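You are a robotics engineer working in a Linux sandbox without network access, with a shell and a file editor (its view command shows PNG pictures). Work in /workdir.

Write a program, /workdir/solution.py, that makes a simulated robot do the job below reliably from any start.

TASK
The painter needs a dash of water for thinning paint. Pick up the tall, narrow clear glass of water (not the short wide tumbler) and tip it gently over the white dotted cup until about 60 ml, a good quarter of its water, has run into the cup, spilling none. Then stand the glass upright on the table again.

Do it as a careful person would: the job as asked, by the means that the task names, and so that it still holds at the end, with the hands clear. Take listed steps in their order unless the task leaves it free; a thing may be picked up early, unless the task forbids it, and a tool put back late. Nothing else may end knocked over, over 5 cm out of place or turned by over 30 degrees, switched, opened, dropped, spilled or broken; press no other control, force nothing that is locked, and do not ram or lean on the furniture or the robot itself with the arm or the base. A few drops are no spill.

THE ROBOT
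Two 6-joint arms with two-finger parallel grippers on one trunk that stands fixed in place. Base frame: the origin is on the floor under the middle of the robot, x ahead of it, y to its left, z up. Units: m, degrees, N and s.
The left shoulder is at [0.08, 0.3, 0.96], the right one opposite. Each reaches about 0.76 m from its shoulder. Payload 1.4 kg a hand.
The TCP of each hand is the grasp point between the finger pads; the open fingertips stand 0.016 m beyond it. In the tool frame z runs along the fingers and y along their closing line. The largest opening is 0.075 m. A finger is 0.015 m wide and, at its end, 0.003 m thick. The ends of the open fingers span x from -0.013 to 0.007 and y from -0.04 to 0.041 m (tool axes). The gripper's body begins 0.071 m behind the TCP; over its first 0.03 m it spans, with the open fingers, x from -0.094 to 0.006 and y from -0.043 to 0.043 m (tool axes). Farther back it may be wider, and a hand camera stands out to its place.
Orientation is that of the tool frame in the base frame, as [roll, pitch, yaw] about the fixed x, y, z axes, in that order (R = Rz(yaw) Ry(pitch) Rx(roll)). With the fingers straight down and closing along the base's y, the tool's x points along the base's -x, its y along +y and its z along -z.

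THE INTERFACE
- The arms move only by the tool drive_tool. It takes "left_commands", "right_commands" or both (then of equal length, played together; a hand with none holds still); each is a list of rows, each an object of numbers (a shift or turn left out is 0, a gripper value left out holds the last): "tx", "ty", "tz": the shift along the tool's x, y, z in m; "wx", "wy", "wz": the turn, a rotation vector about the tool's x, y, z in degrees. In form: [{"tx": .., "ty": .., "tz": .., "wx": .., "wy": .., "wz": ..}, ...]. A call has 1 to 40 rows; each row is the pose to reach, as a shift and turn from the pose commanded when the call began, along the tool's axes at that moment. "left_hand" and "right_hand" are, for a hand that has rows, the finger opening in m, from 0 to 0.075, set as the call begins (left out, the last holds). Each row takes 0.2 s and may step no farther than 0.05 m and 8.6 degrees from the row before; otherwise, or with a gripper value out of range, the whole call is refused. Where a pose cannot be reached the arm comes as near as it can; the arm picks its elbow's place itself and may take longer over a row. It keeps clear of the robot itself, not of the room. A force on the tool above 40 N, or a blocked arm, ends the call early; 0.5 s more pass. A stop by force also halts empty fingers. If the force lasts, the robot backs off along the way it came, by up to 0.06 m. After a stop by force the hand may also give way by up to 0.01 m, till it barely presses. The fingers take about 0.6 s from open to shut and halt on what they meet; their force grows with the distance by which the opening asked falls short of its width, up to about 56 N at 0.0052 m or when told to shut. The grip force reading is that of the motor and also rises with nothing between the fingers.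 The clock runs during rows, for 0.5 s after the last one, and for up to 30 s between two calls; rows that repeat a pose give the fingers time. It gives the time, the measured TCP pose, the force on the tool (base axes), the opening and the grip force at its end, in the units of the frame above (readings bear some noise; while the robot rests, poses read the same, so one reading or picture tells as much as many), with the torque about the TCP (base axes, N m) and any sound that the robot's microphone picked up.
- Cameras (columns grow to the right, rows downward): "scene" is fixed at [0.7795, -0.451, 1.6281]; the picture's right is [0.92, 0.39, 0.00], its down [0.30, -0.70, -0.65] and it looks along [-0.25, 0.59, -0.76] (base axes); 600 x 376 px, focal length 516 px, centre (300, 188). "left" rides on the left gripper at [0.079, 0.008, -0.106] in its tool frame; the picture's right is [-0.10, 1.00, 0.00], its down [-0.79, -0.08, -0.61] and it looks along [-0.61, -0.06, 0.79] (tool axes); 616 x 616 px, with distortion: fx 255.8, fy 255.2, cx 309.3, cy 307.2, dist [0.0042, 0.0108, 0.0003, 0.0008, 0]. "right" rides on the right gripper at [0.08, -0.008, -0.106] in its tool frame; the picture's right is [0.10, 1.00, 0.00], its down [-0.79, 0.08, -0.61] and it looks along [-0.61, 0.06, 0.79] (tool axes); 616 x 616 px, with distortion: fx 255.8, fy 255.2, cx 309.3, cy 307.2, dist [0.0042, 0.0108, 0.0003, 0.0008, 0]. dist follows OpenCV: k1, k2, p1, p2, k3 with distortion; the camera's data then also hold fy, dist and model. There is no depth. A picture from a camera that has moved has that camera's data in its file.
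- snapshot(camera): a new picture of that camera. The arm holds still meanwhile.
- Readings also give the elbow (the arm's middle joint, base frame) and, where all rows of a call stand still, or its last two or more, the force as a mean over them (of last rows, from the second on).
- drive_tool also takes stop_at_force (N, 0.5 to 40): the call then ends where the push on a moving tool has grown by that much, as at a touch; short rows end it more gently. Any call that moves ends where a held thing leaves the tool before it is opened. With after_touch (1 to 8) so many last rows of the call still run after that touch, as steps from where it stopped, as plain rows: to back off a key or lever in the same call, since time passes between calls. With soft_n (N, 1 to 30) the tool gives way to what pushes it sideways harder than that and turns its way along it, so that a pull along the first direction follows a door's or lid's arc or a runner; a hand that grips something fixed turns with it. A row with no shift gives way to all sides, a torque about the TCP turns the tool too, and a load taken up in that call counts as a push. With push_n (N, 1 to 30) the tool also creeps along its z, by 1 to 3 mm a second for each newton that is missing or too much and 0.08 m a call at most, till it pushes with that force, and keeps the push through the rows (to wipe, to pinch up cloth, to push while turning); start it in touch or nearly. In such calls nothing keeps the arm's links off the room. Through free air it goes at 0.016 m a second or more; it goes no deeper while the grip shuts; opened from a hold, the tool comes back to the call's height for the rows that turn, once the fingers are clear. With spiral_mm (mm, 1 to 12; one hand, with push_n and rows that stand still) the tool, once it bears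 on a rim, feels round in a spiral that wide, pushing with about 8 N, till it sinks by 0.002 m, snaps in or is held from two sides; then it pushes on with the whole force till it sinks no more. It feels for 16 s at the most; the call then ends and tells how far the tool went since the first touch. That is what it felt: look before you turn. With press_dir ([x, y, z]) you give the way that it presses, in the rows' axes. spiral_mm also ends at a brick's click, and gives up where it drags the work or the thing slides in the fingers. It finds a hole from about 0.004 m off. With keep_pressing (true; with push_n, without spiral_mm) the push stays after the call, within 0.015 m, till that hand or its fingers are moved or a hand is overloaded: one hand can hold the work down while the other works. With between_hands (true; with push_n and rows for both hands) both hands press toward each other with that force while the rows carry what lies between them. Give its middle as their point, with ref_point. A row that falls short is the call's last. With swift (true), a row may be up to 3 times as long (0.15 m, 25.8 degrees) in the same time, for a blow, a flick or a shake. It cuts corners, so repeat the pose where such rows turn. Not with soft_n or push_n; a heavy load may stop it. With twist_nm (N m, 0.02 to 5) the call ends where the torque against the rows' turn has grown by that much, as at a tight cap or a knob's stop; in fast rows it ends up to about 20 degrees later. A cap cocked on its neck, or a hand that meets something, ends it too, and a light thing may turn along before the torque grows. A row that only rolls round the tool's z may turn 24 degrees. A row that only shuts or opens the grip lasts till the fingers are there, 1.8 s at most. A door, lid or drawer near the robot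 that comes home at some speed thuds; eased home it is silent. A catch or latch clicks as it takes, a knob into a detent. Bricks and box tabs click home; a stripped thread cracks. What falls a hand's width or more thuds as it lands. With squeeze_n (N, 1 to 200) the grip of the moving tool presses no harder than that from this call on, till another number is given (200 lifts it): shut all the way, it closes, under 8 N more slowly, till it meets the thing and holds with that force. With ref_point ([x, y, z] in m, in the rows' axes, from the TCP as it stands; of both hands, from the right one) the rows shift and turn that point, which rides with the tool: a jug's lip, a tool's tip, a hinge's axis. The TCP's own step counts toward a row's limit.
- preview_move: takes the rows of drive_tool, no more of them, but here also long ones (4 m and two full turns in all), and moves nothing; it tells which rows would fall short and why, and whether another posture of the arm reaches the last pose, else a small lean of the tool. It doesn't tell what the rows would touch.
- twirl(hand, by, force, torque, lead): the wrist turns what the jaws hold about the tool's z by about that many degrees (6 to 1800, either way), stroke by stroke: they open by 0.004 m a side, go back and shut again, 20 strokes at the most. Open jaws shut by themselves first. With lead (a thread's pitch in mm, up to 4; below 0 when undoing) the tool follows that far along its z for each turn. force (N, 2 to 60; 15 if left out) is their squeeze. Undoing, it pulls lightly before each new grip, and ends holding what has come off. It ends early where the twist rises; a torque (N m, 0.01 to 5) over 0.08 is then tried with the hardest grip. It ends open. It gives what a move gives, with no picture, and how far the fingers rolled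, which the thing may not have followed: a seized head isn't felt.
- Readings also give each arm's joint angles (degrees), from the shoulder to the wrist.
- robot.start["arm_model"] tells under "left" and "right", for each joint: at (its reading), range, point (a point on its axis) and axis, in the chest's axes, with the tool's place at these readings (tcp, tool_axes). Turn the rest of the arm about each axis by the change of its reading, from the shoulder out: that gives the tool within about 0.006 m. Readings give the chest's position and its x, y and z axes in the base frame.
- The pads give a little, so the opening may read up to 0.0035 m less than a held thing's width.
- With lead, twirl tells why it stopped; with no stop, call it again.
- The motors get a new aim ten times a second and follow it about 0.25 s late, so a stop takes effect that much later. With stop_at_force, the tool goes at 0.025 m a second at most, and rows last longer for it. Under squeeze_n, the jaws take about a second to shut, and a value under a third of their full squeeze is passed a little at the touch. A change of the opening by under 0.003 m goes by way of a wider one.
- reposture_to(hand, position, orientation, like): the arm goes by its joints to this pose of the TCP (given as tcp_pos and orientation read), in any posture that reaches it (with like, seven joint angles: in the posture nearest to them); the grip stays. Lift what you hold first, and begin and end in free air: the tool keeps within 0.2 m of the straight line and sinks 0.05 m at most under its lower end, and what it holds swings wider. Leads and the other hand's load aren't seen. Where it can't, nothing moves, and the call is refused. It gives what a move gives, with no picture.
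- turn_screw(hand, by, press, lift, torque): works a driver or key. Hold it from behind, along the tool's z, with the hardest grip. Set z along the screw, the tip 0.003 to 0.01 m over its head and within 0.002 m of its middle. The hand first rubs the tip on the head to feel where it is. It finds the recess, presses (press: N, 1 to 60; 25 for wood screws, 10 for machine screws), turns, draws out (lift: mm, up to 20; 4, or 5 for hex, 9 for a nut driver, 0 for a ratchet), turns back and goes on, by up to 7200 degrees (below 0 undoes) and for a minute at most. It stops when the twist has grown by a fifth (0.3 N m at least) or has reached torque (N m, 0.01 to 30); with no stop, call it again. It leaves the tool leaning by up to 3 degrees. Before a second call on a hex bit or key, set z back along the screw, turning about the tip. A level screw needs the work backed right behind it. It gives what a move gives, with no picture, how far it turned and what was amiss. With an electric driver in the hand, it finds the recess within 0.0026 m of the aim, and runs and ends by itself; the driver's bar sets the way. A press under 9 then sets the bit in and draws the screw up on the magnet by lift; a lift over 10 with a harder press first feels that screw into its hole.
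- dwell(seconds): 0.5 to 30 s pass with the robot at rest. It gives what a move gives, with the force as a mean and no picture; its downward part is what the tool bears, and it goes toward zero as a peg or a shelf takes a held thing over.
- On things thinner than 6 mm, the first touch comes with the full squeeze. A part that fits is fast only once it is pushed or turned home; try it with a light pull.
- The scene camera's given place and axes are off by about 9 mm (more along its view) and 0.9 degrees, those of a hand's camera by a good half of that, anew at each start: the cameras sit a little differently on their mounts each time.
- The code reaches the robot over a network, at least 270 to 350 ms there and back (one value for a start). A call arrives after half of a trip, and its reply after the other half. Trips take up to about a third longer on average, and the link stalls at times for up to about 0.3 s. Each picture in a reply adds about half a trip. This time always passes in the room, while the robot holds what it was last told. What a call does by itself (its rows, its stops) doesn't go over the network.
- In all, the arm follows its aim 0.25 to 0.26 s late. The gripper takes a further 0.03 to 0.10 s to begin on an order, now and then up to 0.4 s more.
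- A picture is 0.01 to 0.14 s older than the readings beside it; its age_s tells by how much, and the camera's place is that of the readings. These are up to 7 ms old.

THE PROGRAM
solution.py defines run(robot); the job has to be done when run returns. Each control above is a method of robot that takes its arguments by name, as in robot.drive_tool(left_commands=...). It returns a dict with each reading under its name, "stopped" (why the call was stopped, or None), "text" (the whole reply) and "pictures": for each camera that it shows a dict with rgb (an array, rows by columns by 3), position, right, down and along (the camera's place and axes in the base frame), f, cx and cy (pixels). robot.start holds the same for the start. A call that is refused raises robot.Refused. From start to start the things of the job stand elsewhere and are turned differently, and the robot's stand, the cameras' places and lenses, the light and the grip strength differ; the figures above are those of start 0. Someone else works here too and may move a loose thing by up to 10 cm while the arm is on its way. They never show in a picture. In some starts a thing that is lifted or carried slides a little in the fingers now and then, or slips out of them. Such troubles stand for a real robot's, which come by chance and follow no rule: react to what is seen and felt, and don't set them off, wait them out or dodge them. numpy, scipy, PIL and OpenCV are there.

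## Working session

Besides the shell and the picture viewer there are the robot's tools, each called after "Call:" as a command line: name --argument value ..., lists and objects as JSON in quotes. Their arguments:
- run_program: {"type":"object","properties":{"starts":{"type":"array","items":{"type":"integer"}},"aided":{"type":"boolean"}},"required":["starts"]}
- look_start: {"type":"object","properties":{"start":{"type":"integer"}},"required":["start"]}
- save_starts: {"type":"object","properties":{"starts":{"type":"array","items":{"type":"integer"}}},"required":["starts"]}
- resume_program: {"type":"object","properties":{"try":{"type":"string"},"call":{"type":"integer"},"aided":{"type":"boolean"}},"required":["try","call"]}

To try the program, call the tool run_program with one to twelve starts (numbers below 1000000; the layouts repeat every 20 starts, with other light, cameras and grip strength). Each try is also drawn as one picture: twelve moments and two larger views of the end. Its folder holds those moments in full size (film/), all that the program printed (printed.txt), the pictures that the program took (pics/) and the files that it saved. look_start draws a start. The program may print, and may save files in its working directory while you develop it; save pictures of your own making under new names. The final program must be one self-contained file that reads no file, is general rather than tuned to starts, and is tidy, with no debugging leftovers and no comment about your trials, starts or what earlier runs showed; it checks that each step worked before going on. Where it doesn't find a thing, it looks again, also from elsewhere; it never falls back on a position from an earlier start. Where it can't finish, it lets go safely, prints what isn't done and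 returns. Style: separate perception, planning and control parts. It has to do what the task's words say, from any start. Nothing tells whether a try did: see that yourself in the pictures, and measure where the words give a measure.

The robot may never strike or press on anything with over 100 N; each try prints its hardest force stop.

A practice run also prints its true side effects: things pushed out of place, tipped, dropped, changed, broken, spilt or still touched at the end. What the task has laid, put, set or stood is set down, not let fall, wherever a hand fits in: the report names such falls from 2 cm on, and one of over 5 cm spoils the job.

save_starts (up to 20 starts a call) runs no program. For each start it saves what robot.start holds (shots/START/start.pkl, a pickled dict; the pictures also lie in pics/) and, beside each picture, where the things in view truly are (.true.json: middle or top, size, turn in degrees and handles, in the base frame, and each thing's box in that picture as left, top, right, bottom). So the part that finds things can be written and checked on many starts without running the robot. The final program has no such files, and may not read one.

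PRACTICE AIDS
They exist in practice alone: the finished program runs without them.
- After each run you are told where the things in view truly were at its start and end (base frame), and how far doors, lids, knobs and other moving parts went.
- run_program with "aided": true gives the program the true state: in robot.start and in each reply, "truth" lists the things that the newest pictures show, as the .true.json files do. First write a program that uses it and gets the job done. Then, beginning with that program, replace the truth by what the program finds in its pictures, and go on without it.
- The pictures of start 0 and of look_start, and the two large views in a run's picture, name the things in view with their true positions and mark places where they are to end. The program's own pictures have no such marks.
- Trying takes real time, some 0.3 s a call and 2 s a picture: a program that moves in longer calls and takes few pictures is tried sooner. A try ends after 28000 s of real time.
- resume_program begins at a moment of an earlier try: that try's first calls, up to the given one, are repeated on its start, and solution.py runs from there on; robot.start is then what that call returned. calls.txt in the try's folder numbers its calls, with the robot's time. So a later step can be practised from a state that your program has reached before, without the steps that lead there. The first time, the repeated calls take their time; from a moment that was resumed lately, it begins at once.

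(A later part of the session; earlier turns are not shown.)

```bash
cd /workdir; cat solution.py | head -620
```

```text
"""Pour about 60 ml of water from the tall glass into the dotted cup and stand the glass back.

Parts: geometry, perception (pictures to places and water levels), planning (kinematics,
clearance, choice of grasp and pour) and control (moving the soft arms, the job's steps).
Lengths are in m, angles in degrees, volumes in ml.
"""
from dataclasses import dataclass
from functools import cached_property

import cv2
import numpy as np
from scipy.optimize import brentq, least_squares
from scipy.spatial.transform import Rotation

# ---------------------------------------------------------------- the things

TABLE_Z = 0.76
WANTED_ML = 60.0

GLASS_HEIGHT = 0.150
GLASS_FOOT_RADIUS = 0.0297
GLASS_RIM_RADIUS = 0.0316
GLASS_WALL = 0.0012
GLASS_BASE = 0.0137    # thickness of its bottom
GLASS_WEIGHT = 2.85    # N, empty
GLASS_BALANCE = 0.058  # height of its centre of mass
FULL_LEVEL = 0.097     # where its water is first looked for; the level is measured before pouring
WATER_INDEX = 1.33

CUP_HEIGHT = 0.076
CUP_RADIUS = 0.050
CUP_PROFILE = np.polyfit((0.008, 0.020, 0.035, 0.050, 0.068),  # radius of its wall by height
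                         (0.032, 0.0358, 0.042, 0.0446, 0.0459), 3)

# ------------------------------------------------------------------ geometry

X_AXIS, Y_AXIS, Z_AXIS = np.eye(3)


def turn(axis, degrees):
    """Rotation matrix (or a stack of them) about a unit axis."""
    return Rotation.from_rotvec(np.multiply.outer(degrees, axis), degrees=True).as_matrix()


def rotvec(rotation):
    return Rotation.from_matrix(rotation).as_rotvec(degrees=True)


def pose(rotation=np.eye(3), position=(0.0, 0.0, 0.0)):
    """4 x 4 pose (or a stack of them)."""
    rotation, position = np.asarray(rotation, float), np.asarray(position, float)
    out = np.zeros(np.broadcast_shapes(rotation.shape[:-2], position.shape[:-1]) + (4, 4))
    out[..., :3, :3], out[..., :3, 3], out[..., 3, 3] = rotation, position, 1.0
    return out


def carry(frame, points):
    """Points given in a frame (or a stack of frames), expressed in its parent."""
    return points @ np.swapaxes(frame[..., :3, :3], -1, -2) + frame[..., None, :3, 3]


def unit(vectors):
    return vectors / np.maximum(np.linalg.norm(vectors, axis=-1, keepdims=True), 1e-12)


def heading(degrees):
    a = np.radians(degrees)
    return np.stack([np.cos(a), np.sin(a), np.zeros_like(a)], -1)


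def bearing(vector):
    return np.degrees(np.arctan2(vector[..., 1], vector[..., 0]))


def nearest_rotation(matrix):
    u, _, v = np.linalg.svd(matrix)
    return u @ v


def blend(start, end, share):
    """The pose (or poses) at this share of the straight way from start to end."""
    spin = rotvec(end[:3, :3] @ start[:3, :3].T)
    return pose(turn(spin, share) @ start[:3, :3],
                start[:3, 3] + np.multiply.outer(share, end[:3, 3] - start[:3, 3]))


def between(start, end, step, swing):
    """Poses from start (left out) to end, no farther apart than this step and this turn."""
    shift = np.linalg.norm(end[:3, 3] - start[:3, 3])
    spin = np.linalg.norm(rotvec(end[:3, :3] @ start[:3, :3].T))
    count = int(np.ceil(max(shift / step, spin / swing, 1)))
    return blend(start, end, np.arange(1, count + 1) / count)


def glass_radius(height):
    return GLASS_FOOT_RADIUS + (GLASS_RIM_RADIUS - GLASS_FOOT_RADIUS) * height / GLASS_HEIGHT


def inner_radius(height):
    return glass_radius(height) - GLASS_WALL


def upright(foot, yaw):
    """Pose of a standing thing: origin in the middle of its foot, z up, x on this bearing."""
    return pose(turn(Z_AXIS, yaw), foot)


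def water_ml(level, tilt=0.0):
    """Water in the glass when it stands at this level on the side toward which the glass tips."""
    radius = inner_radius((level + GLASS_BASE) / 2)
    across = np.linspace(-radius, radius, 401)
    depth = np.maximum(level - GLASS_BASE - (radius - across) * np.tan(np.radians(tilt)), 0)
    return 1e6 * (depth * 2 * np.sqrt(np.abs(radius ** 2 - across ** 2))).sum() * radius / 200


def level_of(millilitres):
    return brentq(lambda level: water_ml(level) - millilitres, GLASS_BASE, GLASS_HEIGHT)


def brim_tilt(millilitres):
    """Tilt at which this much water reaches the lip."""
    return brentq(lambda tilt: water_ml(GLASS_HEIGHT, tilt) - millilitres, 0.0, 89.0)


@dataclass
class Cup:
    foot: np.ndarray
    handle: float  # bearing


# ---------------------------------------------------------------- perception

def camera_frame(data):
    return pose(nearest_rotation(np.array([data["right"], data["down"], data["along"]]).T),
                data["position"])


class Picture:
    """A camera picture that projects points and tells how well curves lie on its edges."""

    BINS = 16
    ANY, STEP = range(2)

    def __init__(self, data, doubt=0.015):
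        self.doubt = doubt  # by how much (radians) the camera may be turned from its given axes
        self.frame = camera_frame(data)
        self.focal = np.array([data["f"], data.get("fy", data["f"])])
        self.centre = np.array([data["cx"], data["cy"]])
        self.dist = np.array(data.get("dist", np.zeros(5)))
        self.grey = np.asarray(data["rgb"], np.float32).mean(2)

    def close_up(self, points, scale):
        """Keep only the part that shows these points, enlarged to about this many pixels a metre."""
        pixels = self.project(points)
        left, top = np.maximum(pixels.min(0) - 20, 0).astype(int)
        right, bottom = np.maximum(pixels.max(0) + 20, (left + 40, top + 40)).astype(int)
        zoom = np.clip(scale * np.linalg.norm(points.mean(0) - self.position) / self.focal[0], 1, 3)
        self.grey = cv2.resize(self.grey[top:bottom, left:right], None, fx=zoom, fy=zoom,
                               interpolation=cv2.INTER_CUBIC)
        self.focal, self.centre = zoom * self.focal, zoom * (self.centre - (left, top) + 0.5) - 0.5
        return self

    @cached_property
    def edges(self):
        """For each direction: any edge and a step to lighter, each in -1 to 1."""
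        y, x = np.mgrid[-6:7, -6:7].astype(np.float32)
        steps, lines = [], []
        for angle in np.arange(self.BINS) * np.pi / self.BINS:
            across = x * np.cos(angle) + y * np.sin(angle)
            along = y * np.cos(angle) - x * np.sin(angle)
            bell = np.exp(-across ** 2 / 2.4 - along ** 2 / 10)
            odd, even = across * bell, (1 - across ** 2 / 1.2) * bell
            even -= bell * even.sum() / bell.sum()
            steps.append(cv2.filter2D(self.grey, -1, odd / np.abs(odd).sum()))
            lines.append(cv2.filter2D(self.grey, -1, even / np.abs(even).sum()))
        steps, lines = np.float32(steps), np.float32(lines)
        size = np.hypot(steps, lines)
        strongest = size.max(0)
        scale = cv2.dilate(strongest, np.ones((5, 5))) + 2 * np.median(strongest) + 0.2
        return np.float32([size - np.roll(size, self.BINS // 2, 0), steps]) / np.float32(scale)

    @property
    def position(self):
        return self.frame[:3, 3]

    def project(self, points):
        seen = (points - self.position) @ self.frame[:3, :3]
        flat = seen[..., :2] / np.maximum(seen[..., 2:], 1e-3)
        if self.dist.any():
            k1, k2, p1, p2, k3 = self.dist
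            x, y = flat[..., 0], flat[..., 1]
            r = np.minimum(x * x + y * y, 9)
            flat = flat * (1 + r * (k1 + r * (k2 + r * k3)))[..., None] + np.stack(
                [2 * p1 * x * y + p2 * (r + 2 * x * x), 2 * p2 * x * y + p1 * (r + 2 * y * y)], -1)
        return flat * self.focal + self.centre

    def along(self, curves, kind=ANY):
        """Mean edge strength along curves (..., points, 3); what is out of view counts as 0.

        A STEP counts positive where the picture is lighter on the right of the way.
        """
        pixels = self.project(curves)
        way = np.diff(pixels, axis=-2)
        normal = np.rint(np.arctan2(way[..., 0], -way[..., 1]) * self.BINS / np.pi).astype(int)
        x, y = np.moveaxis(pixels[..., :-1, :] + way / 2, -1, 0)
        rows, columns = self.grey.shape
        inside = (x >= 0) & (x <= columns - 1) & (y >= 0) & (y <= rows - 1)
        values = cv2.remap(self.edges[kind].reshape(-1, columns), np.float32(np.where(inside, x, -9)),
                           np.float32(np.where(inside, y, 0) + normal % self.BINS * rows),
                           cv2.INTER_LINEAR)
        if kind == self.STEP:
            values = values * (1 - 2 * (normal // self.BINS % 2))
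        return values.mean(-1)


def climb(score, guess, spread, rounds=12, count=300):
    """Maximise score(stack of vectors) near a guess by sampling ever closer round the best."""
    random = np.random.default_rng(0)
    best, shape = np.array(guess, float), np.diag(np.array(spread, float) ** 2)
    for _ in range(rounds):
        tries = np.vstack([best, random.multivariate_normal(best, shape, count, method="eigh")])
        values = score(tries)
        elite = tries[np.argsort(-values)[:count // 15]]
        away = elite - elite[0]
        best, shape = elite[0], 0.25 * shape + 0.5 * away.T @ away / len(away)
    return best, values.max()


def search(score, tries, spread, keep=8):
    """The best of the climbs from the most promising tries."""
    values = np.concatenate([score(part) for part in np.array_split(tries, len(tries) // 2000 + 1)])
    results = []
    for _ in range(keep):
        first = tries[np.argmax(values)]
        results.append(climb(score, first, spread))
        values[np.all(np.abs(tries - first) <= spread, axis=1)] = -np.inf
    return max(results, key=lambda result: result[1])


def scatter(spread, count=16000):
    """Random vectors round zero, the narrow ones more often."""
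    random = np.random.default_rng(0)
    return random.normal(size=(count, len(spread))) * spread * random.uniform(0.3, 1.2, (count, 1))


class Body:
    """Placements of a round thing. Angles (radians) run clockwise from the side facing the eye."""

    def __init__(self, feet, axes, eye):
        self.feet, self.axes = feet, unit(np.broadcast_to(axes, feet.shape))
        self.eye_height = ((eye - feet) * self.axes).sum(1, keepdims=True)
        out = eye - feet - self.axes * self.eye_height
        self.eye_range = np.linalg.norm(out, axis=1, keepdims=True)
        self.front = out / self.eye_range
        self.left = np.cross(self.front, self.axes)

    def points(self, radius, height, angle):
        radius, height, angle = (np.atleast_2d(v)[..., None] for v in (radius, height, angle))
        out = np.cos(angle) * self.front[:, None] + np.sin(angle) * self.left[:, None]
        return self.feet[:, None] + height * self.axes[:, None] + radius * out

    def grazing(self, radius, slope=0.0, height=0.0):
        """Angle at which the line of sight grazes a wall of this radius and slope at this height."""
        reach = radius + slope * (self.eye_height - height)
        return np.arccos(np.clip(reach / self.eye_range, -1, 1))

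    def front_arc(self, radius, height):
        return self.points(radius, height, self.grazing(radius) * np.linspace(-0.85, 0.85, 21))


FULL_TURN = np.linspace(-np.pi, np.pi, 41)


def glass_sides(body):
    heights = np.linspace(0.004, GLASS_HEIGHT - 0.004, 33)
    angle = body.grazing(GLASS_FOOT_RADIUS, (GLASS_RIM_RADIUS - GLASS_FOOT_RADIUS) / GLASS_HEIGHT)
    return (body.points(glass_radius(heights), heights, angle),
            body.points(glass_radius(heights), heights, -angle)[:, ::-1])


def glass_rim(body):
    return body.points(GLASS_RIM_RADIUS - GLASS_WALL / 2, GLASS_HEIGHT - 0.0005, FULL_TURN)


def glass_from_above(picture, body, level):
    """How well placements of the filled glass match a picture taken from well above it."""
    sides = sum(picture.along(side) + picture.along(side, Picture.STEP) for side in glass_sides(body))
    surface = body.points(inner_radius(level), level, np.linspace(2.0, 2 * np.pi - 2.0, 15))
    return (sides / 2 + 2 * picture.along(glass_rim(body)) + picture.along(surface, Picture.STEP)
            + picture.along(body.front_arc(inner_radius(GLASS_BASE), GLASS_BASE), Picture.STEP)) / 6


def glass_from_near(picture, body, level):
    """How well placements of the glass match a picture from the hand (level None: not known)."""
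    foot = body.front_arc(GLASS_FOOT_RADIUS, 0.0004)
    bottom = body.front_arc(inner_radius(GLASS_BASE), GLASS_BASE)
    total = (sum(picture.along(side) for side in glass_sides(body))
             + 1.2 * picture.along(glass_rim(body))
             + 0.5 * (picture.along(foot) + picture.along(foot, Picture.STEP))
             + 0.3 * (picture.along(bottom) + picture.along(bottom, Picture.STEP))
             - 0.5 * picture.along(body.front_arc(GLASS_FOOT_RADIUS, -0.007)))
    if level is None:
        return total / 4.8
    return (total + 0.6 * picture.along(body.front_arc(inner_radius(level), level))) / 5.4


def cup_match(picture, body, handles=None):
    """How well placements of the cup, with these bearings of its handle, match a picture.

    The cup is light with a dark rim; it is a rounded square with the handle on a corner.
    """
    corner = 0.0 if handles is None else np.radians(bearing(body.front) - handles)[:, None]
    bulge = 0.0 if handles is None else 0.033

    def wall(radius, height, angle):
        return body.points(radius * (1 + bulge * np.cos(4 * (angle - corner))), height, angle)

    heights = np.linspace(0.010, 0.068, 13)
    radii = np.polyval(CUP_PROFILE, heights)
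    grazing = body.grazing(radii, np.polyval(np.polyder(CUP_PROFILE), heights), heights)
    curves = [(2.0, wall(0.0452, 0.0739, FULL_TURN)),
              (1.0, wall(0.0487, 0.0722, body.grazing(0.0487) * np.linspace(0.9, -0.9, 21))),
              (0.5, wall(radii, heights, grazing)), (0.5, wall(radii, heights, -grazing)[:, ::-1])]
    if handles is not None:
        bend = np.linspace(-1.7, 1.7, 15)
        loop = body.points(0.0584 + 0.02 * np.cos(bend), 0.046 + 0.02 * np.sin(bend), corner)
        aside = 0.0058 * unit(np.cross(np.gradient(loop, axis=1), loop - picture.position))
        curves += [(0.3, loop + aside), (0.3, (loop - aside)[:, ::-1])]
    return sum(weight * picture.along(curve, Picture.STEP) for weight, curve in curves) / 4.3


def table_places():
    """A fine grid on the part of the table that the arms can reach (x, y, z and no lean)."""
    x, y = np.mgrid[0.36:0.90:0.003, -0.45:0.45:0.003]
    return np.column_stack([x.ravel(), y.ravel(), np.tile((TABLE_Z, 0.0, 0.0), (x.size, 1))])


def table_picture(data):
    """The scene camera's picture of that part of the table, at a scale that suits the edge filters."""
    feet = table_places()[::7, :3]
    return Picture(data).close_up(np.vstack([feet, feet + GLASS_HEIGHT * Z_AXIS]), 750.0)


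def standing(picture, tries):
    """Bodies for rows of x, y, z and two leans, with what each costs for being unlikely."""
    axes = np.column_stack([tries[:, 3:5], np.ones(len(tries))])
    oddness = np.column_stack([(tries[:, 2] - TABLE_Z) / 0.35, tries[:, 3:5]]) / picture.doubt
    feet = tries[:, :3] + GLASS_HEIGHT / 2 * (Z_AXIS - unit(axes))
    return Body(feet, axes, picture.position), 0.01 * (oddness ** 2).sum(1)


def find_glass(picture, level, least=0.33):
    """The foot of the tall glass anywhere on the table, or None if nothing scores that well."""
    def score(tries):
        body, cost = standing(picture, tries)
        return glass_from_above(picture, body, level) - cost

    spread = np.r_[0.004, 0.004, np.array([0.15, 0.5, 0.5]) * picture.doubt]
    best, value = search(score, table_places(), spread)
    return np.r_[best[:2], TABLE_Z] if value > least else None


def find_cup(picture):
    """The cup anywhere on the table, or None."""
    def score(tries):
        body, cost = standing(picture, tries)
        return cup_match(picture, body, tries[:, 5] if tries.shape[1] > 5 else None) - cost

    spread = np.r_[0.004, 0.004, np.array([0.15, 0.5, 0.5]) * picture.doubt]
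    place, _ = search(score, table_places(), spread)
    tries = np.array([(*place, handle) for handle in np.arange(0.0, 360, 5)])
    best, value = search(score, tries, np.r_[spread / 2, 12.0])
    return Cup(np.r_[best[:2], TABLE_Z], best[5]) if value > 0.39 else None


def refit(score, expected, pivot, spread):
    """The pose near an expected one that scores best, and its score.

    It shifts along and turns about the expected pose's axes, at the pivot, by about the spread.
    """
    hinge = pose(expected[:3, :3], pivot)
    spread = np.array(spread, float)

    def placed(tries):
        moves = pose(Rotation.from_rotvec(tries[:, 3:], degrees=True).as_matrix(), tries[:, :3])
        return hinge @ moves @ np.linalg.inv(hinge) @ expected

    def likely(tries):
        return score(placed(tries)) - 0.004 * ((tries / np.maximum(spread, 1e-9)) ** 2).sum(1)

    best, _ = search(likely, scatter(spread), np.minimum(spread / 2, (0.003,) * 3 + (0.8,) * 3))
    found = placed(best[None])
    return found[0], score(found)[0]


def fit_glass(picture, expected, pivot, spread, level=None):
    """The glass's pose near an expected one, and the score of the match."""
    def score(poses):
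        return glass_from_near(picture, Body(poses[:, :3, 3], poses[:, :3, 2], picture.position), level)

    found, value = refit(score, expected, pivot, spread)
    side = unit(np.cross(found[:3, 2], expected[:3, 0]))
    return pose(np.column_stack([np.cross(side, found[:3, 2]), side, found[:3, 2]]), found[:3, 3]), value


def best_match_round(picture, foot, level):
    """The score of the best match of the standing glass within a hand's width of this foot."""
    def score(tries):
        axes = np.column_stack([tries[:, 3:], np.ones(len(tries))])
        return glass_from_near(picture, Body(foot + tries[:, :3], axes, picture.position), level)

    x, y = np.mgrid[-0.11:0.11:0.002, -0.11:0.11:0.002]
    tries = np.column_stack([x.ravel(), y.ravel(), np.zeros((x.size, 3))])
    return search(score, tries, (0.004, 0.004, 0.003, 0.015, 0.015))[1]


def fit_cup(picture, cup):
    """The cup near where it is expected, seen from the hand, or None."""
    def score(poses):
        body = Body(poses[:, :3, 3], poses[:, :3, 2], picture.position)
        return cup_match(picture, body, bearing(poses[:, :3, 0]))

    found, value = refit(score, upright(cup.foot, cup.handle), cup.foot + CUP_HEIGHT * Z_AXIS,
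                         (0.011, 0.011, 0.005, 0.7, 0.7, 4.0))
    rim = carry(found, CUP_HEIGHT * Z_AXIS[None])[0]
    return Cup(rim - CUP_HEIGHT * Z_AXIS, bearing(found[:3, 0])) if value > 0.33 else None


def surface_edges(body, levels, slopes):
    """The near edge of the water's surface, and its far edge as it appears through the water."""
    radius = inner_radius(levels)
    angle = body.grazing(GLASS_FOOT_RADIUS) * np.linspace(-0.85, 0.85, 41)

    def surface(at):
        return levels + radius * (slopes[:, :1] * np.cos(at) + slopes[:, 1:] * np.sin(at))

    way = np.hypot(body.eye_range - radius * np.cos(angle), radius * np.sin(angle))
    bent = np.arcsin(body.eye_range * np.sin(angle) / way / WATER_INDEX)
    far = seen = surface(angle + np.pi - 2 * bent)
    for _ in range(3):
        rising = np.arcsin(np.sin(np.arctan2(seen - body.eye_height, way)) / WATER_INDEX)
        seen = far - 2 * radius * np.cos(bent) * np.tan(rising)
    return body.points(radius, surface(angle), angle), body.points(radius, seen + 0.0006, angle)


def water_level(picture, glass, expected):
    """Height of the water in a glass that is about upright and seen from below that height, or None."""
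    body = Body(glass[None, :3, 3], glass[:3, 2], picture.position)
    slope = -np.array([body.front[0, 2], body.left[0, 2]]) / glass[2, 2]
    margin = 0.0035 * glass[:3, 2]

    def score(tries):
        near, far = surface_edges(body, tries[:, :1], slope + tries[:, 1:])
        apart = np.linalg.norm(picture.project(near) - picture.project(far), axis=2).max(1)
        distinct = np.clip(apart / 4 - 0.3, 0, 1)  # seen edge-on, the two are one edge
        behind = picture.along(far) - 0.4 * picture.along(far, Picture.STEP)
        edges = picture.along(near) + distinct * behind
        clutter = picture.along(near + margin) + picture.along(far - margin)
        return ((edges - 0.7 * clutter) / 2.4 - 0.01 * ((tries[:, 1:] / 0.012) ** 2).sum(1)
                - 0.1 * np.minimum(((tries[:, 0] - expected) / 0.01) ** 2, 1))

    levels = np.arange(expected - 0.012, FULL_LEVEL + 0.009, 0.0003)
    best, value = search(score, np.outer(levels, X_AXIS), (0.001, 0.01, 0.01), keep=5)
    return best[0] if value > 0.28 else None


# Outline of the open finger on the +y side, in the tool frame.
FINGER = np.array([(0.0035, 0.0583, -0.0405), (0.0035, 0.0452, -0.0081), (0.0035, 0.0404, 0.0187),
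                   (0.0004, 0.0375, 0.0177), (-0.0158, 0.0375, 0.0067), (-0.0403, 0.0375, -0.031)])


def mount_error(picture, tool):
    """How far the hand's camera sits from its given place (tool frame), told by the open fingers."""
    outline = np.vstack([np.linspace(a, b, 12, endpoint=False) for a, b in zip(FINGER, FINGER[1:])])

    def score(errors):
        return sum(picture.along(carry(tool, finger - errors[:, None]), Picture.STEP)
                   for finger in (outline, outline[::-1] * (1, -1, 1))) / 2

    error, value = search(score, scatter((0.005,) * 3, 6000), (0.0015,) * 3, keep=4)
    return error if value > 0.4 else None


# ------------------------------------------------------------------ planning

class Chain:
    """Kinematics of one arm, on stacks of joint vectors."""

    STIFFNESS = np.array([80.0, 80.0, 80.0, 10.0, 10.0, 10.0])  # N m / rad
    SIDE_POSTURE = np.array([0.0, 50.0, 90.0, -30.0, 90.0, 0.0])

    def __init__(self, start, hand):
        model = start["arm_model"][hand]
        chest = pose(np.array(start["chest axes"]).T, start["chest position"])
        self.joints = [i for i, axis in enumerate(model["axis"]) if any(axis)]
        self.home = np.array(model["at"])[self.joints]
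        self.limits = np.array(model["range"])[self.joints]
        self.axes = unit(np.array(model["axis"])[self.joints] @ chest[:3, :3].T)
        self.points = carry(chest, np.array(model["point"])[self.joints])
        self.tool = chest @ pose(nearest_rotation(np.array(model["tool_axes"]).T), model["tcp"])

    def forward(self, q):
        """Tool poses, with each joint's axis and a point on it."""
        frame, axes, points = pose(position=np.zeros((len(q), 3))), [], []
        for axis, point, angle in zip(self.axes, self.points, (q - self.home).T):
            axes.append(frame[:, :3, :3] @ axis)
            points.append(carry(frame, point[None])[:, 0])
            spin = turn(axis, angle)
            frame = frame @ pose(spin, point - spin @ point)
        return frame @ self.tool, np.stack(axes, 1), np.stack(points, 1)

    def inverse(self, tools, seed=None):
        """Joint vectors for tool poses, and whether each pose is reached."""
        q = np.tile(self.SIDE_POSTURE if seed is None else seed, (len(tools), 1))
        if seed is None:
            q[:, 0] = bearing(tools[:, :3, 3] - self.points[0]) * self.axes[0, 2]
        for _ in range(30):
            now, axes, points = self.forward(q)
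            spin = np.radians(rotvec(tools[:, :3, :3] @ np.swapaxes(now[:, :3, :3], 1, 2)))
            error = np.hstack([tools[:, :3, 3] - now[:, :3, 3], 0.2 * spin])
            miss = np.linalg.norm(error, axis=1)
            if miss.max() < 1e-4:
                break
            jac = np.concatenate([np.cross(axes, now[:, None, :3, 3] - points), 0.2 * axes], 2)
            step = np.linalg.solve(jac @ np.swapaxes(jac, 1, 2) + 3e-5 * np.eye(6),
                                   jac @ error[..., None])[..., 0]
            step = np.degrees(step)
            step *= 15 / np.maximum(np.abs(step).max(1, keepdims=True), 15)
            q = np.clip(q + step, *self.limits.T)
        return q, miss < 1e-3

    def sag(self, q, weight, centre):
        """How far the joints give way under a weight (N) at a point of the tool frame."""
        tools, axes, points = self.forward(q)
        lever = np.cross(axes, carry(tools, centre[None]) - points)[..., 2]
        return np.degrees(-lever * np.reshape(weight, (-1, 1)) / self.STIFFNESS)

    def droop(self, q, weight):
        """How far the tool sinks under a weight (N)."""
        sunk = self.forward(q + self.sag(q, weight, np.zeros(3)))[0]
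        return np.linalg.norm((sunk - self.forward(q)[0])[:, :3, 3], axis=1)

    def freedom(self, q):
        """Degrees left to the nearest joint limit or to the stretched elbow."""
        _, _, points = self.forward(q)
        upper, fore = unit(points[:, 2] - points[:, 1]), unit(points[:, 3] - points[:, 2])
        bend = np.degrees(np.arccos(np.clip((upper * fore).sum(1), -1, 1)))
        margin = np.minimum(q - self.limits[:, 0], self.limits[:, 1] - q).min(1)
        return np.minimum(margin, bend - 5)


# Balls (x, y, z, radius) that cover the hand, in the tool frame.
HAND_BALLS = np.array(
    [(x, side * y, z, r) for side in (-1, 1) for x, y, z, r in (
        (-0.003, 0.038, 0.008, 0.008), (-0.005, 0.040, -0.012, 0.010),
        (-0.006, 0.043, -0.034, 0.012), (-0.003, 0.052, -0.058, 0.011),
        (-0.028, 0.042, -0.058, 0.013), (-0.012, 0.026, -0.087, 0.020),
        (-0.044, 0.026, -0.087, 0.020), (-0.076, 0.026, -0.087, 0.020))]
    + [(-0.044, 0.0, -0.125, 0.040), (0.015, 0.0, -0.120, 0.012),
       (0.045, 0.0, -0.115, 0.012), (0.082, 0.0, -0.112, 0.021)])
GLASS_BALLS = np.array([(0.0, 0.0, z, glass_radius(z)) for z in np.linspace(0.03, 0.12, 7)]
                       + [(*(glass_radius(z) - 0.006) * heading(a)[:2], z, 0.006)
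                          for z in (0.005, 0.132, 0.145) for a in np.arange(0.0, 360, 30)])


def arm_balls(chain, q):
    """Centres and radii of balls that cover the hand, the wrist and the forearm."""
    tools, _, points = chain.forward(q)
    links = np.stack([points[:, 4], points[:, 3], 0.7 * points[:, 3] + 0.3 * points[:, 2]], 1)
    return (np.concatenate([carry(tools, HAND_BALLS[:, :3]), links], 1),
            np.r_[HAND_BALLS[:, 3], 0.05, 0.045, 0.04])


def gap_to_column(centres, radii, foot, radius, height):
    """Least gap between balls and an upright cylinder."""
    out = np.linalg.norm(centres[..., :2] - foot[:2], axis=-1) - radius
    over = centres[..., 2] - foot[2] - height
    gap = np.hypot(np.maximum(out, 0), np.maximum(over, 0)) + np.minimum(np.maximum(out, over), 0)
    return (gap - radii).min(-1)


def gap_to_cup(cup, centres, radii):
    handle = cup.foot + 0.064 * heading(cup.handle)
    return np.minimum(gap_to_column(centres, radii, cup.foot, CUP_RADIUS + 0.002, CUP_HEIGHT),
                      gap_to_column(centres, radii, handle, 0.02, 0.072))


def side_grip(pitch, height):
    """Pose of the tool in the glass's frame: fingers level across it, camera underneath."""
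    return pose(turn(Y_AXIS, 90.0 + pitch), (0.003, 0.0, height))


GRIPS = [side_grip(*grip) for grip in ((20, 0.082), (15, 0.089), (10, 0.096), (5, 0.103))]
HIGHEST_GRIP = 0.113  # any higher, the fingers are too near the lip
FIRST_LOOK = pose(turn(Y_AXIS, 122.0), (-0.145, 0.0, 0.160))  # in the glass's frame
STAND_OFFS = (0.10, 0.055, 0.0)
CARRY_HEIGHT = 0.03


def backed_off(grip, distance):
    return pose(position=(-distance, 0.0, distance / 20)) @ grip


def raised(frame, height):
    return pose(position=height * Z_AXIS) @ frame


@dataclass
class Pour:
    direction: float  # bearing in which the glass tips
    spin: float       # turn of the glass's frame about its own axis, from that bearing
    rise: float       # height of the lip over the cup's rim

    def poses(self, cup, tilts):
        """Poses of the glass that bring its lip over the cup as it tips."""
        tilts = np.asarray(tilts, float)
        back = np.interp(tilts, (0, 30, 45, 56, 62), (0.105, 0.068, 0.042, 0.022, 0.013))
        low = CUP_HEIGHT + self.rise
        height = np.interp(tilts, (0, 45, 56, 62, 70),
                           (GLASS_HEIGHT + CARRY_HEIGHT, low + 0.028, low + 0.014, low + 0.007, low))
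```

```bash
cd /workdir; sed -n 620,1230p solution.py
```

```text
                           (GLASS_HEIGHT + CARRY_HEIGHT, low + 0.028, low + 0.014, low + 0.007, low))
        lip = cup.foot - np.outer(back, heading(self.direction)) + np.outer(height, Z_AXIS)
        lean = turn(Z_AXIS, self.direction) @ turn(Y_AXIS, tilts)
        return pose(lean @ turn(Z_AXIS, self.spin),
                    lip - lean @ (GLASS_RIM_RADIUS, 0.0, GLASS_HEIGHT))


@dataclass
class Plan:
    hand: str
    grip: np.ndarray
    yaw: float
    cost: float


def shortfall(value, wanted):
    return np.maximum(1 - value / wanted, 0)


def room(chain, grip, glasses, cup):
    """For poses of the held glass: the arm's joints, its freedom and the gaps to cup and table."""
    q, reached = chain.inverse(glasses @ grip)
    centres, radii = arm_balls(chain, q)
    cup_gap = np.minimum(gap_to_cup(cup, centres, radii),
                         gap_to_cup(cup, carry(glasses, GLASS_BALLS[:, :3]), GLASS_BALLS[:, 3]))
    table_gap = (centres[..., 2] - radii).min(1) - cup.foot[2]
    return q, np.where(reached, chain.freedom(q), -1.0), cup_gap, table_gap


def plan_pour(chain, grip, cup, glass_foot):
    """The best way to tip the glass over the cup with this grip, and its cost."""
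    tilts = (0, 20, 40, 56, 62, 68, 76)
    outward = bearing(cup.foot - chain.points[0])
    pours = [Pour(outward + side * (spin + swing), -side * spin, rise)
             for side in (-1, 1) for swing in range(-45, 46, 15) for spin in (65, 75, 90)
             for rise in (0.035, 0.045, 0.056)]
    glasses = np.concatenate([pour.poses(cup, tilts) for pour in pours])
    q, freedom, cup_gap, table_gap = room(chain, grip, glasses, cup)
    risk = (6 * shortfall(cup_gap, 0.02) + 4 * shortfall(table_gap, 0.02)
            + 3 * shortfall(freedom, 35.0) + np.abs(q[:, 4] - 90) / 100
            + 120 * np.maximum(chain.droop(q, 5.0) - 0.06, 0))
    risk[(freedom < 6) | (cup_gap < 0.006) | (table_gap < 0.008)] = np.inf
    way = np.linalg.norm(glasses[::len(tilts), :2, 3] - glass_foot[:2], axis=1)
    cost = risk.reshape(len(pours), -1).max(1) + 5 * way + [
        30 * pour.rise + abs(abs(pour.spin) - 70) / 40 for pour in pours]
    best = int(np.argmin(cost))
    return pours[best], cost[best]


def approach_risk(chain, grip, places, cup):
    """The risk of coming at (or leaving) the glass in each of these poses; infinite if it can't be done."""
    ways = np.array([FIRST_LOOK, raised(grip, CARRY_HEIGHT)]
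                    + [backed_off(grip, distance) for distance in STAND_OFFS])
    q, reached = chain.inverse((places[:, None] @ ways).reshape(-1, 4, 4))
    cup_gap, freedom = gap_to_cup(cup, *arm_balls(chain, q)), chain.freedom(q)
    risk = 5 * shortfall(cup_gap, 0.04) + 3 * shortfall(freedom, 35.0)
    risk[~reached | (freedom < 4) | (cup_gap < 0.008)] = np.inf
    return risk.reshape(len(places), -1).max(1)


def plan_approach(chain, grip, glass_foot, cup):
    """The best bearing on which to come at the glass with this grip, and its cost."""
    swings = np.arange(-50.0, 51, 10)
    yaws = bearing(glass_foot - chain.points[0]) + swings
    cost = approach_risk(chain, grip, upright(glass_foot, yaws), cup) + np.abs(swings) / 50
    best = int(np.argmin(cost))
    return yaws[best], cost[best]


def plan_return(chain, grip, place, under_hand, cup):
    """Where to stand the glass: as it stood or, if the cup is in the way now, otherwise near by."""
    places = [place] + [upright(foot, plan_approach(chain, grip, foot, cup)[0])
                        for foot in (place[:3, 3], under_hand[:3, 3])]
    risks = approach_risk(chain, grip, np.array(places), cup)
    gaps = gap_to_cup(cup, carry(np.array(places), GLASS_BALLS[:, :3]), GLASS_BALLS[:, 3])
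    free = np.isfinite(risks) & (gaps > 0.015)
    return places[np.argmax(free)] if free.any() else under_hand


def plan_carry(chain, grip, start, end, cup):
    """Poses of the upright glass from start to end: straight, or over the cup if that is in the way."""
    straight = between(start, end, 0.015, 4.0)
    gaps = room(chain, grip, straight, cup)[2]
    if gaps.min() >= min(0.015, gaps[0], gaps[-1]) - 0.002:
        return straight
    corners = [start, raised(start, CUP_HEIGHT), raised(end, CUP_HEIGHT), end]
    return np.concatenate([between(a, b, 0.02, 5.0) for a, b in zip(corners, corners[1:])])


def plan_job(chains, glass_foot, cup):
    """The arm, grip and approach that leave the most room for the whole job, or None."""
    plans = []
    for hand, chain in chains.items():
        for rank, grip in enumerate(GRIPS):
            yaw, cost = plan_approach(chain, grip, glass_foot, cup)
            if np.isfinite(cost):
                cost += plan_pour(chain, grip, cup, glass_foot)[1] + 0.4 * rank
                plans.append(Plan(hand, grip, yaw, cost))
    return min((p for p in plans if np.isfinite(p.cost)), key=lambda p: p.cost, default=None)


# ---------------------------------------------------------- control: the arms

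class Halt(Exception):
    """A step did not work."""


class Arm:
    """One soft arm. Its poses are the readings, set right by what its camera has seen."""

    FRICTION = np.array([0.22, 0.75, 0.5, 0.8, 0.4, 0.25])    # degrees by which a joint trails
    OFFSET_SPREAD = np.array([0.5, 0.5, 0.7, 2.5, 2.0, 2.5])  # degrees by which it may be misread
    LIFTING = np.array([False, True, True, True, False, False])  # the joints that bear a load

    def __init__(self, robot, hand):
        self.robot, self.hand = robot, hand
        self.side = 1 if hand == "left" else -1
        self.chain = Chain(robot.start, hand)
        self.weight, self.centre = 0.0, np.zeros(3)
        self.lead, self.bias, self.offset = np.zeros((3, 6))
        self.verticals = []
        self.adrift = False  # a stop has changed the aim
        self._note(robot.start)
        self.command = self.goal = self.reading
        self.given_mount = np.linalg.inv(self.reading) @ camera_frame(robot.start["pictures"][hand])
        self.mount = self.given_mount

    @property
    def q(self):
        return self.angles + self.offset

    @property
    def tool(self):
        return self.chain.forward(self.q[None])[0][0]

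    @property
    def width(self):
        return self.reply[f"{self.hand}_width"]

    @property
    def propped(self):
        """Whether the tool has ended well above its goal, as when the table bears what it holds."""
        return self.tool[2, 3] > self.goal[2, 3] + 0.018

    def _read(self, reading, seed):
        self.reading = reading
        self.angles = self.chain.inverse(reading[None], seed)[0][0]

    def _note(self, reply):
        self.reply = reply
        spin = Rotation.from_euler("xyz", reply[f"{self.hand}_orientation"], degrees=True)
        self._read(pose(spin.as_matrix(), reply[f"{self.hand}_tcp_pos"]),
                   np.array(reply[f"{self.hand}_joint angles"])[self.chain.joints])

    def _call(self, control, command, **arguments):
        try:
            self._note(control(**arguments))
        except self.robot.Refused as refusal:
            raise Halt(f"a move of the {self.hand} arm was refused: {refusal}") from None
        self.command = command
        if self.reply["stopped"]:
            self.command, self.adrift = self.reading, True
            raise Halt(f"the {self.hand} arm was stopped: {self.reply['stopped']}")

    def _send(self, commands, **options):
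        commands = np.concatenate([between(a, b, 0.048, 8.2)
                                   for a, b in zip([self.command, *commands], commands)])
        for part in np.array_split(commands, (len(commands) + 39) // 40):
            steps = np.linalg.inv(self.command) @ part
            rows = [dict(zip(("tx", "ty", "tz", "wx", "wy", "wz"), row))
                    for row in np.hstack([steps[:, :3, 3], rotvec(steps[:, :3, :3])]).tolist()]
            self._call(self.robot.drive_tool, part[-1], **{f"{self.hand}_commands": rows}, **options)

    def _follow(self, path, weights):
        """Follow joint vectors, leading each joint by its friction and its sag under the weights."""
        leads = []
        for move in np.diff(np.vstack([self.q, path]), axis=0):
            self.lead = np.clip(self.lead + 3 * move, -self.FRICTION, self.FRICTION)
            leads.append(self.lead)
        sag = self.chain.sag(path, weights, self.centre)
        aims = path - self.offset + self.bias - sag + leads
        self.weight, self.goal = weights[-1], self.chain.forward(path[-1:])[0][0]
        if self.weight:
            # A loaded arm that rests far below its aim counts as blocked: let friction carry a share.
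            share = np.interp(self.chain.droop(path[-1:], self.weight)[0], (0.05, 0.065), (0.7, 1.2))
            eased = np.where(self.LIFTING, share * self.FRICTION * np.sign(sag[-1]), self.lead)
            aims = np.vstack([aims, aims[-1], aims[-1], aims[-1] - self.lead + eased])
            self.lead = eased
        self._send(self.chain.forward(aims)[0])
        if not self.propped:
            self.bias = np.clip(self.bias + 0.6 * (path[-1] - self.q), -1.5, 1.5)

    def run(self, tools, weights=None):
        """Go to the first of the poses and through the others, one a row, bearing these weights."""
        way_in = between(self.tool, tools[0], 0.016, 5.0)[:-1]
        path, reached = self.chain.inverse(np.concatenate([way_in, tools]), self.q)
        if not reached.all():
            raise Halt(f"the {self.hand} arm cannot reach where it has to go")
        weights = np.full(len(tools), self.weight) if weights is None else weights
        self._follow(path, np.r_[np.full(len(way_in), self.weight), weights])

    def line(self, tool, step=0.012):
        self.run(between(self.tool, tool, step, 4.0))

    def swing_to(self, tool):
        """Go by the joints, empty and in free air."""
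        goal = self.chain.inverse(tool[None])[0][0]
        count = int(np.abs(goal - self.q).max() / 5) + 2
        self._follow(np.linspace(self.q, goal, count + 1)[1:], np.zeros(count))

    def _aim_anew(self, tool, **options):
        self.lead, self.bias = np.zeros((2, 6))
        self._call(self.robot.reposture_to, tool, hand=self.hand, position=tool[:3, 3].tolist(),
                   orientation=Rotation.from_matrix(tool[:3, :3]).as_euler("xyz", True).tolist(),
                   **options)
        self.adrift = False

    def park(self):
        """Go up and aside, out of the way of the other arm and of the scene camera."""
        self._aim_anew(pose(turn(Z_AXIS, 25 * self.side) @ turn(Y_AXIS, 170),
                            (0.30, 0.42 * self.side, 0.98)))

    def stay(self, weight):
        """Aim anew at the present pose, bearing this weight: after a stop the aim is not known."""
        aim = self.angles - self.chain.sag(self.q[None], weight, self.centre)
        self.weight = weight
        self._aim_anew(self.chain.forward(aim)[0][0], like=self.reply[f"{self.hand}_joint angles"])

    def fingers(self, width):
        self._send(np.repeat(self.command[None], 4, 0), **{f"{self.hand}_hand": width})

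    def look(self):
        picture = Picture(self.robot.snapshot(camera=self.hand)["pictures"][self.hand], doubt=0.06)
        self._read(picture.frame @ np.linalg.inv(self.given_mount), self.angles)
        picture.frame = self.tool @ self.mount
        return picture

    def calibrate(self, picture):
        """Set the camera's place right by a picture of the open fingers."""
        error = mount_error(picture, self.tool)
        if error is not None:
            self.mount = pose(position=error) @ self.mount
            picture.frame = self.tool @ self.mount

    def straighten(self, glass):
        """Set the readings right by the standing glass, and give its pose anew."""
        seen = np.linalg.inv(self.tool) @ glass
        self.verticals = self.verticals[-2:] + [(self.angles, seen[:3, 2])]
        angles, axes = (np.array(column) for column in zip(*self.verticals))

        def misfit(offset):
            ups = self.chain.forward(angles + offset)[0][:, :3, :3] @ axes[..., None]
            return np.r_[offset / self.OFFSET_SPREAD, np.degrees(ups[:, :2]).ravel() / 0.5]

        self.offset = least_squares(misfit, self.offset).x
        middle = carry(self.tool @ seen, GLASS_HEIGHT / 2 * Z_AXIS[None])[0]
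        return upright(middle - GLASS_HEIGHT / 2 * Z_AXIS, bearing(glass[:3, 0]))


# --------------------------------------------------- control: the job's steps

class Job:
    """The steps of the job, with what is known of the glass, its water and the cup."""

    # Spreads of a fit: shifts along and turns about the glass's axes (x away from the hand, z up).
    FIRST_SIGHT = (0.018, 0.0, 0.012, 3.0, 3.0, 4.5)
    NEXT_SIGHT = (0.007, 0.0, 0.005, 1.2, 1.2, 2.0)
    IN_HAND = (0.004, 0.002, 0.005, 1.2, 2.0, 0.0)
    TIPPED = (0.0012, 0.0, 0.005, 0.0, 2.5, 0.0)
    SLID = (0.006, 0.002, 0.025, 1.2, 6.0, 0.0)
    LEFT_STANDING = (0.015, 0.002, 0.004, 1.2, 5.0, 0.0)

    AIMING_TILTS = (35.0, 52.0)
    SHORT_ML = 9.0  # a helping that is short by more than this is topped up

    def __init__(self, robot):
        self.robot = robot
        self.arms = {hand: Arm(robot, hand) for hand in ("left", "right")}
        self.arm = None           # the arm that is out at the glass
        self.place = None         # pose of the glass on the table
        self.stands = True        # whether the glass is known to stand there
        self.grip = None          # pose of the tool in the glass's frame, while the glass is held
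        self.grip_sights = 0.0    # how many sights that pose is the mean of
        self.cup = None
        self.shift = np.zeros(3)  # from places in the scene picture to places for the arm
        self.pour, self.tilt = None, 0.0
        self.level, self.first_level = FULL_LEVEL, None
        self.levels_seen = []     # since the last pour
        self.hold_back = 2.0      # degrees by which running water lags behind the tilt

    @property
    def poured(self):
        return 0.0 if self.first_level is None else water_ml(self.first_level) - water_ml(self.level)

    @property
    def weight(self):
        return GLASS_WEIGHT + 0.0098 * water_ml(self.level)

    # Looking

    def scene(self):
        return table_picture(self.robot.snapshot(camera="scene")["pictures"]["scene"])

    def views(self):
        """Pictures of the table: from the scene camera, then from each hand."""
        yield self.scene()
        for arm in self.arms.values():
            arm.swing_to(pose(turn(Z_AXIS, -10 * arm.side) @ turn(Y_AXIS, 150),
                              (0.44, 0.12 * arm.side, 1.0)))
            pictures = [self.scene(), arm.look()]
            arm.park()
            yield from pictures

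    def survey(self):
        """Find the glass and the cup; gives the glass's foot."""
        for arm in self.arms.values():
            arm.park()
        foot = self.cup = None
        for picture in self.views():
            foot = find_glass(picture, self.level) if foot is None else foot
            self.cup = self.cup or find_cup(picture)
            if foot is not None and self.cup:
                return foot
        raise Halt(f"the {'tall glass' if foot is None else 'dotted cup'} was not found")

    def sight_glass(self, picture, spread):
        """Update the place of the standing glass from the hand's picture."""
        glass, score = fit_glass(picture, self.place, picture.position, spread, self.level)
        rival = best_match_round(picture, self.place[:3, 3], self.level) if score < 0.48 else 0.0
        if score < max(0.26, rival - 0.05):
            raise Halt("the glass does not stand where it was expected")
        self.place = self.arm.straighten(glass)

    def find_in_hand(self, picture):
        """The pose of the glass between the fingers, and whether it was seen there."""
        expected, pivot = self.held_glass(), self.arm.tool[:3, 3]
        stands = self.arm.propped and not self.tilt
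        glass, score = fit_glass(picture, expected, pivot, self.TIPPED if self.tilt else self.IN_HAND)
        if score > 0.45:
            return glass, True
        guesses = [(expected @ pose(position=-0.025 * Z_AXIS), self.SLID, 0.04)]
        if stands:
            guesses.append((self.under_fingers(), self.LEFT_STANDING, -0.04))
        for guess, spread, handicap in guesses:
            other, more = fit_glass(picture, guess, pivot, spread)
            if more > score + handicap:
                glass, score = other, more
        if score > 0.26:
            return glass, True
        return (self.under_fingers() if stands else expected), False

    def sight_grip(self):
        """Update the held glass's seat and its water level; gives the picture and how far it has slid."""
        picture = self.arm.look()
        glass, seen = self.find_in_hand(picture)
        grip = np.linalg.inv(glass) @ self.arm.tool
        if not seen:
            self.grip = grip
            return picture, np.inf
        slid = max(np.linalg.norm(grip[:3, 3] - self.grip[:3, 3]),
                   0.09 * np.linalg.norm(grip[2, :3] - self.grip[2, :3]))
        worth = 0.1 if self.tilt else 1.0  # a tipped glass shows its outline less clearly
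        self.grip_sights = worth + (self.grip_sights if slid < 0.0022 else 0.0)
        self.grip = blend(self.grip, grip, worth / self.grip_sights)
        self.arm.centre = carry(np.linalg.inv(self.grip), GLASS_BALANCE * Z_AXIS[None])[0]
        level = None if self.tilt or grip[2, 3] > HIGHEST_GRIP else water_level(picture, glass, self.level)
        if level is not None:
            self.levels_seen.append(level)
            self.level = np.median(self.levels_seen)
        return picture, slid

    def held_glass(self):
        return self.arm.tool @ np.linalg.inv(self.grip)

    def under_hand(self):
        """The place on the table under the held glass."""
        glass = self.held_glass()
        return upright(np.r_[glass[:2, 3], self.place[2, 3]], bearing(glass[:3, 0]))

    def under_fingers(self):
        """The place on the table under the fingertips."""
        tool = self.arm.tool
        return upright(np.r_[tool[:2, 3], self.place[2, 3]], bearing(tool[:3, 2]))

    def in_hand(self):
        return self.grip is not None and 0.055 < self.arm.width < 0.067

    def in_air(self):
        return self.in_hand() and self.held_glass()[2, 3] > self.place[2, 3] + 0.008

    # Taking the glass

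    def approach(self, foot):
        """Bring the open fingers round the glass, looking at it on the way."""
        plan = plan_job({hand: arm.chain for hand, arm in self.arms.items()}, foot, self.cup)
        if plan is None:
            raise Halt("no arm can take the glass and tip it over the cup")
        arm, self.place = self.arms[plan.hand], upright(foot, plan.yaw)
        arm.swing_to(self.place @ FIRST_LOOK)
        scene = self.scene()
        now, cup = find_glass(scene, self.level, least=0.38), find_cup(scene) or self.cup
        if (np.linalg.norm(cup.foot - self.cup.foot) > 0.015
                or now is not None and np.linalg.norm(now - foot) > 0.015):
            raise Halt("the glass or the cup has been moved")
        picture = arm.look()
        arm.calibrate(picture)
        self.arm = arm
        self.sight_glass(picture, self.FIRST_SIGHT)
        for distance in STAND_OFFS:
            for _ in range(4):
                arm.line(self.place @ backed_off(plan.grip, distance))
                self.sight_glass(arm.look(), self.NEXT_SIGHT)
                miss = (np.linalg.inv(self.place) @ arm.tool - backed_off(plan.grip, distance))[:3, 3]
                if np.all(np.abs(miss) < (0.005, 0.003 + distance ** 2 / 2, 0.005 + distance / 20)):
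                    break
        if np.abs(miss).max() > 0.008:
            raise Halt("the fingers did not come round the glass")
        self.shift = self.place[:3, 3] - foot
        self.cup = Cup(cup.foot + self.shift, cup.handle)

    def over(self, place):
        """Pose of the glass over a place on the table or, if that is far out, nearer to the arm."""
        reach = np.linalg.norm((place[:3, 3] - self.arm.chain.points[0])[:2])
        return place @ pose(position=(-np.clip(reach - 0.62, 0, STAND_OFFS[0]), 0.0, CARRY_HEIGHT))

    def pick_up(self):
        self.arm.fingers(0.0)
        self.grip = np.linalg.inv(self.place) @ self.arm.tool
        self.grip[1, 3], self.grip_sights = 0.0, 1.0
        self.check_hold()
        self.place = self.under_hand()
        up = raised(self.place, CARRY_HEIGHT)
        way = np.concatenate([[self.place] * 3, between(self.place, up, 0.008, 4.0), [up],
                              between(up, self.over(self.place), 0.015, 4.0)])
        self.stands = False
        self.arm.run(way @ self.grip, self.weight * np.minimum(np.arange(1, len(way) + 1) / 4, 1))
        self.check_hold()

    def check_hold(self):
        """Make sure that the glass sits well enough for pouring; gives what sight_grip gives."""
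        picture, slid = self.sight_grip()
        if not self.in_hand():
            raise Halt("the glass is not in the hand")
        depth, height, slope = self.grip[0, 3], self.grip[2, 3], self.grip[2, 2]
        if height > HIGHEST_GRIP or abs(depth) > 0.016 or not -0.6 < slope < 0.1:
            raise Halt("the glass has slid in the fingers")
        if np.isinf(slid):
            raise Halt("the glass is not seen in the hand")
        return picture, slid

    # Pouring

    def carry_to(self, glass):
        way = plan_carry(self.arm.chain, self.grip, self.held_glass(), glass, self.cup)
        self.arm.run(way @ self.grip)

    def tilt_through(self, tilts, weights=None):
        self.tilt = max(self.tilt, tilts[-1])
        self.arm.run(self.pour.poses(self.cup, tilts) @ self.grip, weights)
        self.tilt = tilts[-1]

    def tilt_to(self, tilt):
        count = int(np.ceil(abs(tilt - self.tilt) / 3))
        if count:
            self.tilt_through(np.linspace(self.tilt, tilt, count + 1)[1:])

    def follow_cup(self):
        """Look for the cup in the scene picture; tells whether it has been moved."""
        cup = find_cup(self.scene())
        moved = cup is not None and np.linalg.norm(cup.foot + self.shift - self.cup.foot) > 0.02
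        if moved:
            self.cup = Cup(cup.foot + self.shift, cup.handle)
        return moved

    def take_aim(self):
        """Bring the lip over the cup, just short of pouring; False if that has to be planned anew."""
        self.follow_cup()
        self.pour, cost = plan_pour(self.arm.chain, self.grip, self.cup, self.held_glass()[:3, 3])
        if not np.isfinite(cost):
            raise Halt("the cup cannot be reached with this grip")
        self.carry_to(self.pour.poses(self.cup, [0.0])[0])
        if self.check_hold()[1] > 0.008 or self.follow_cup():
            return False
        for tilt in self.AIMING_TILTS:
            self.tilt_to(tilt)
            picture, slid = self.check_hold()
            cup = fit_cup(picture, self.cup)
            if cup is None:
                raise Halt("the cup does not stand where it was expected")
            if slid > 0.008:
                self.tilt_to(0.0)
                return False
            self.cup = cup
        return True

    def tip(self):
        """Tip the glass in one even movement till it can hold no more than is to stay in it."""
        self.first_level = self.first_level or self.level
        left = water_ml(self.first_level) - WANTED_ML
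        peak = brim_tilt(left) + self.hold_back
        rising = np.arange(peak, self.tilt + 0.5, -1.9)[::-1]
        tilts = np.r_[rising, [peak] * 7, np.arange(peak - 3, 40, -3.0)]
        before = self.weight
        self.level, self.levels_seen = level_of(left), []
        weights = np.interp(np.arange(len(tilts)) - len(rising), (-5, 3), (before, self.weight))
        self.tilt_through(tilts, weights)
        self.tilt_to(0.0)
        self.sight_grip()
        self.hold_back = min(peak - brim_tilt(water_ml(self.level)), self.hold_back + 2)

    def fill_cup(self):
        for _ in range(5):
            if self.take_aim():
                self.tip()
            if self.poured > WANTED_ML - self.SHORT_ML:
                return
        raise Halt("the cup did not get its water")

    # Standing the glass back

    def lower(self):
        """Carry the glass back, lower it and let the table take its weight."""
        self.tilt_to(0.0)
        self.place = plan_return(self.arm.chain, self.grip, self.place, self.under_hand(), self.cup)
        self.carry_to(self.over(self.place))
        self.sight_grip()
        corners = [self.over(self.place)] + [raised(self.place, z) for z in (CARRY_HEIGHT, 0.008, -0.001)]
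        way = [glass for start, end, step in zip(corners, corners[1:], (0.015, 0.008, 0.003))
               for glass in between(start, end, step, 4.0)]
        way += way[-1:] * 4
        self.arm.run(way @ self.grip, self.arm.weight * np.minimum(np.arange(len(way))[::-1] / 4, 1))

    def put_down(self):
        """Stand the glass on the table and see that it is down and upright."""
        if self.in_air():
            self.lower()
        for _ in range(4):
            if not self.in_hand():
                return
            self.sight_grip()
            leans = self.held_glass()[2, 2] < np.cos(np.radians(4.0))
            if not (leans or self.in_air() or self.arm.weight and not self.arm.propped):
                return
            self.arm.weight = 0.0
            self.arm.line(raised(self.under_hand(), -0.002) @ self.grip, step=0.004)

    def let_go(self):
        """Open the fingers, draw straight back and see that the glass stands."""
        arm, was_held = self.arm, self.in_hand()
        if was_held:
            self.place = self.under_hand()
        elif self.grip is not None:
            self.place = self.under_fingers()
        self.grip, self.tilt, arm.weight, arm.bias = None, 0.0, 0.0, np.zeros(6)
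        if arm.width < 0.055:  # shut fingers may have slid off the rim and into the glass's mouth
            arm.line(raised(arm.tool, 0.03))
        arm.fingers(0.075)
        hand = np.linalg.inv(self.place) @ arm.tool
        arm.line(self.place @ backed_off(hand, max(hand[0, 3] + STAND_OFFS[0], 0.0)))
        if was_held:
            self.sight_glass(arm.look(), self.FIRST_SIGHT)
            self.stands = True

    def back_away(self):
        self.arm.line(self.place @ FIRST_LOOK, step=0.02)

    def withdraw(self):
        """Leave the glass on the table and the hand clear of it, whatever state the job is in."""
        for step in (self.put_down, self.let_go, self.back_away):
            for _ in range(2):
                try:
                    if self.arm.adrift:
                        self.arm.stay(self.weight if self.in_air() else 0.0)
                    step()
                    break
                except Halt as trouble:
                    print(f"Trouble: {trouble}.")
        self.arm = None
        self.stands = self.stands or find_glass(self.scene(), self.level) is not None

    def attempt(self):
        try:
            self.approach(self.survey())
            self.stands = True
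            self.pick_up()
            self.fill_cup()
        except Halt as trouble:
            print(f"Trouble: {trouble}.")
        if self.arm:
            self.withdraw()


def run(robot):
    job = Job(robot)
    for _ in range(8):
        job.attempt()
        if job.poured > WANTED_ML - 1.5 * job.SHORT_ML:
            break
    else:
        print("Not done: the cup has not got its water.")
    if not job.stands:
        print("Not done: the glass was not seen standing on the table again.")
    print(f"About {job.poured:.0f} ml have left the glass.")
```

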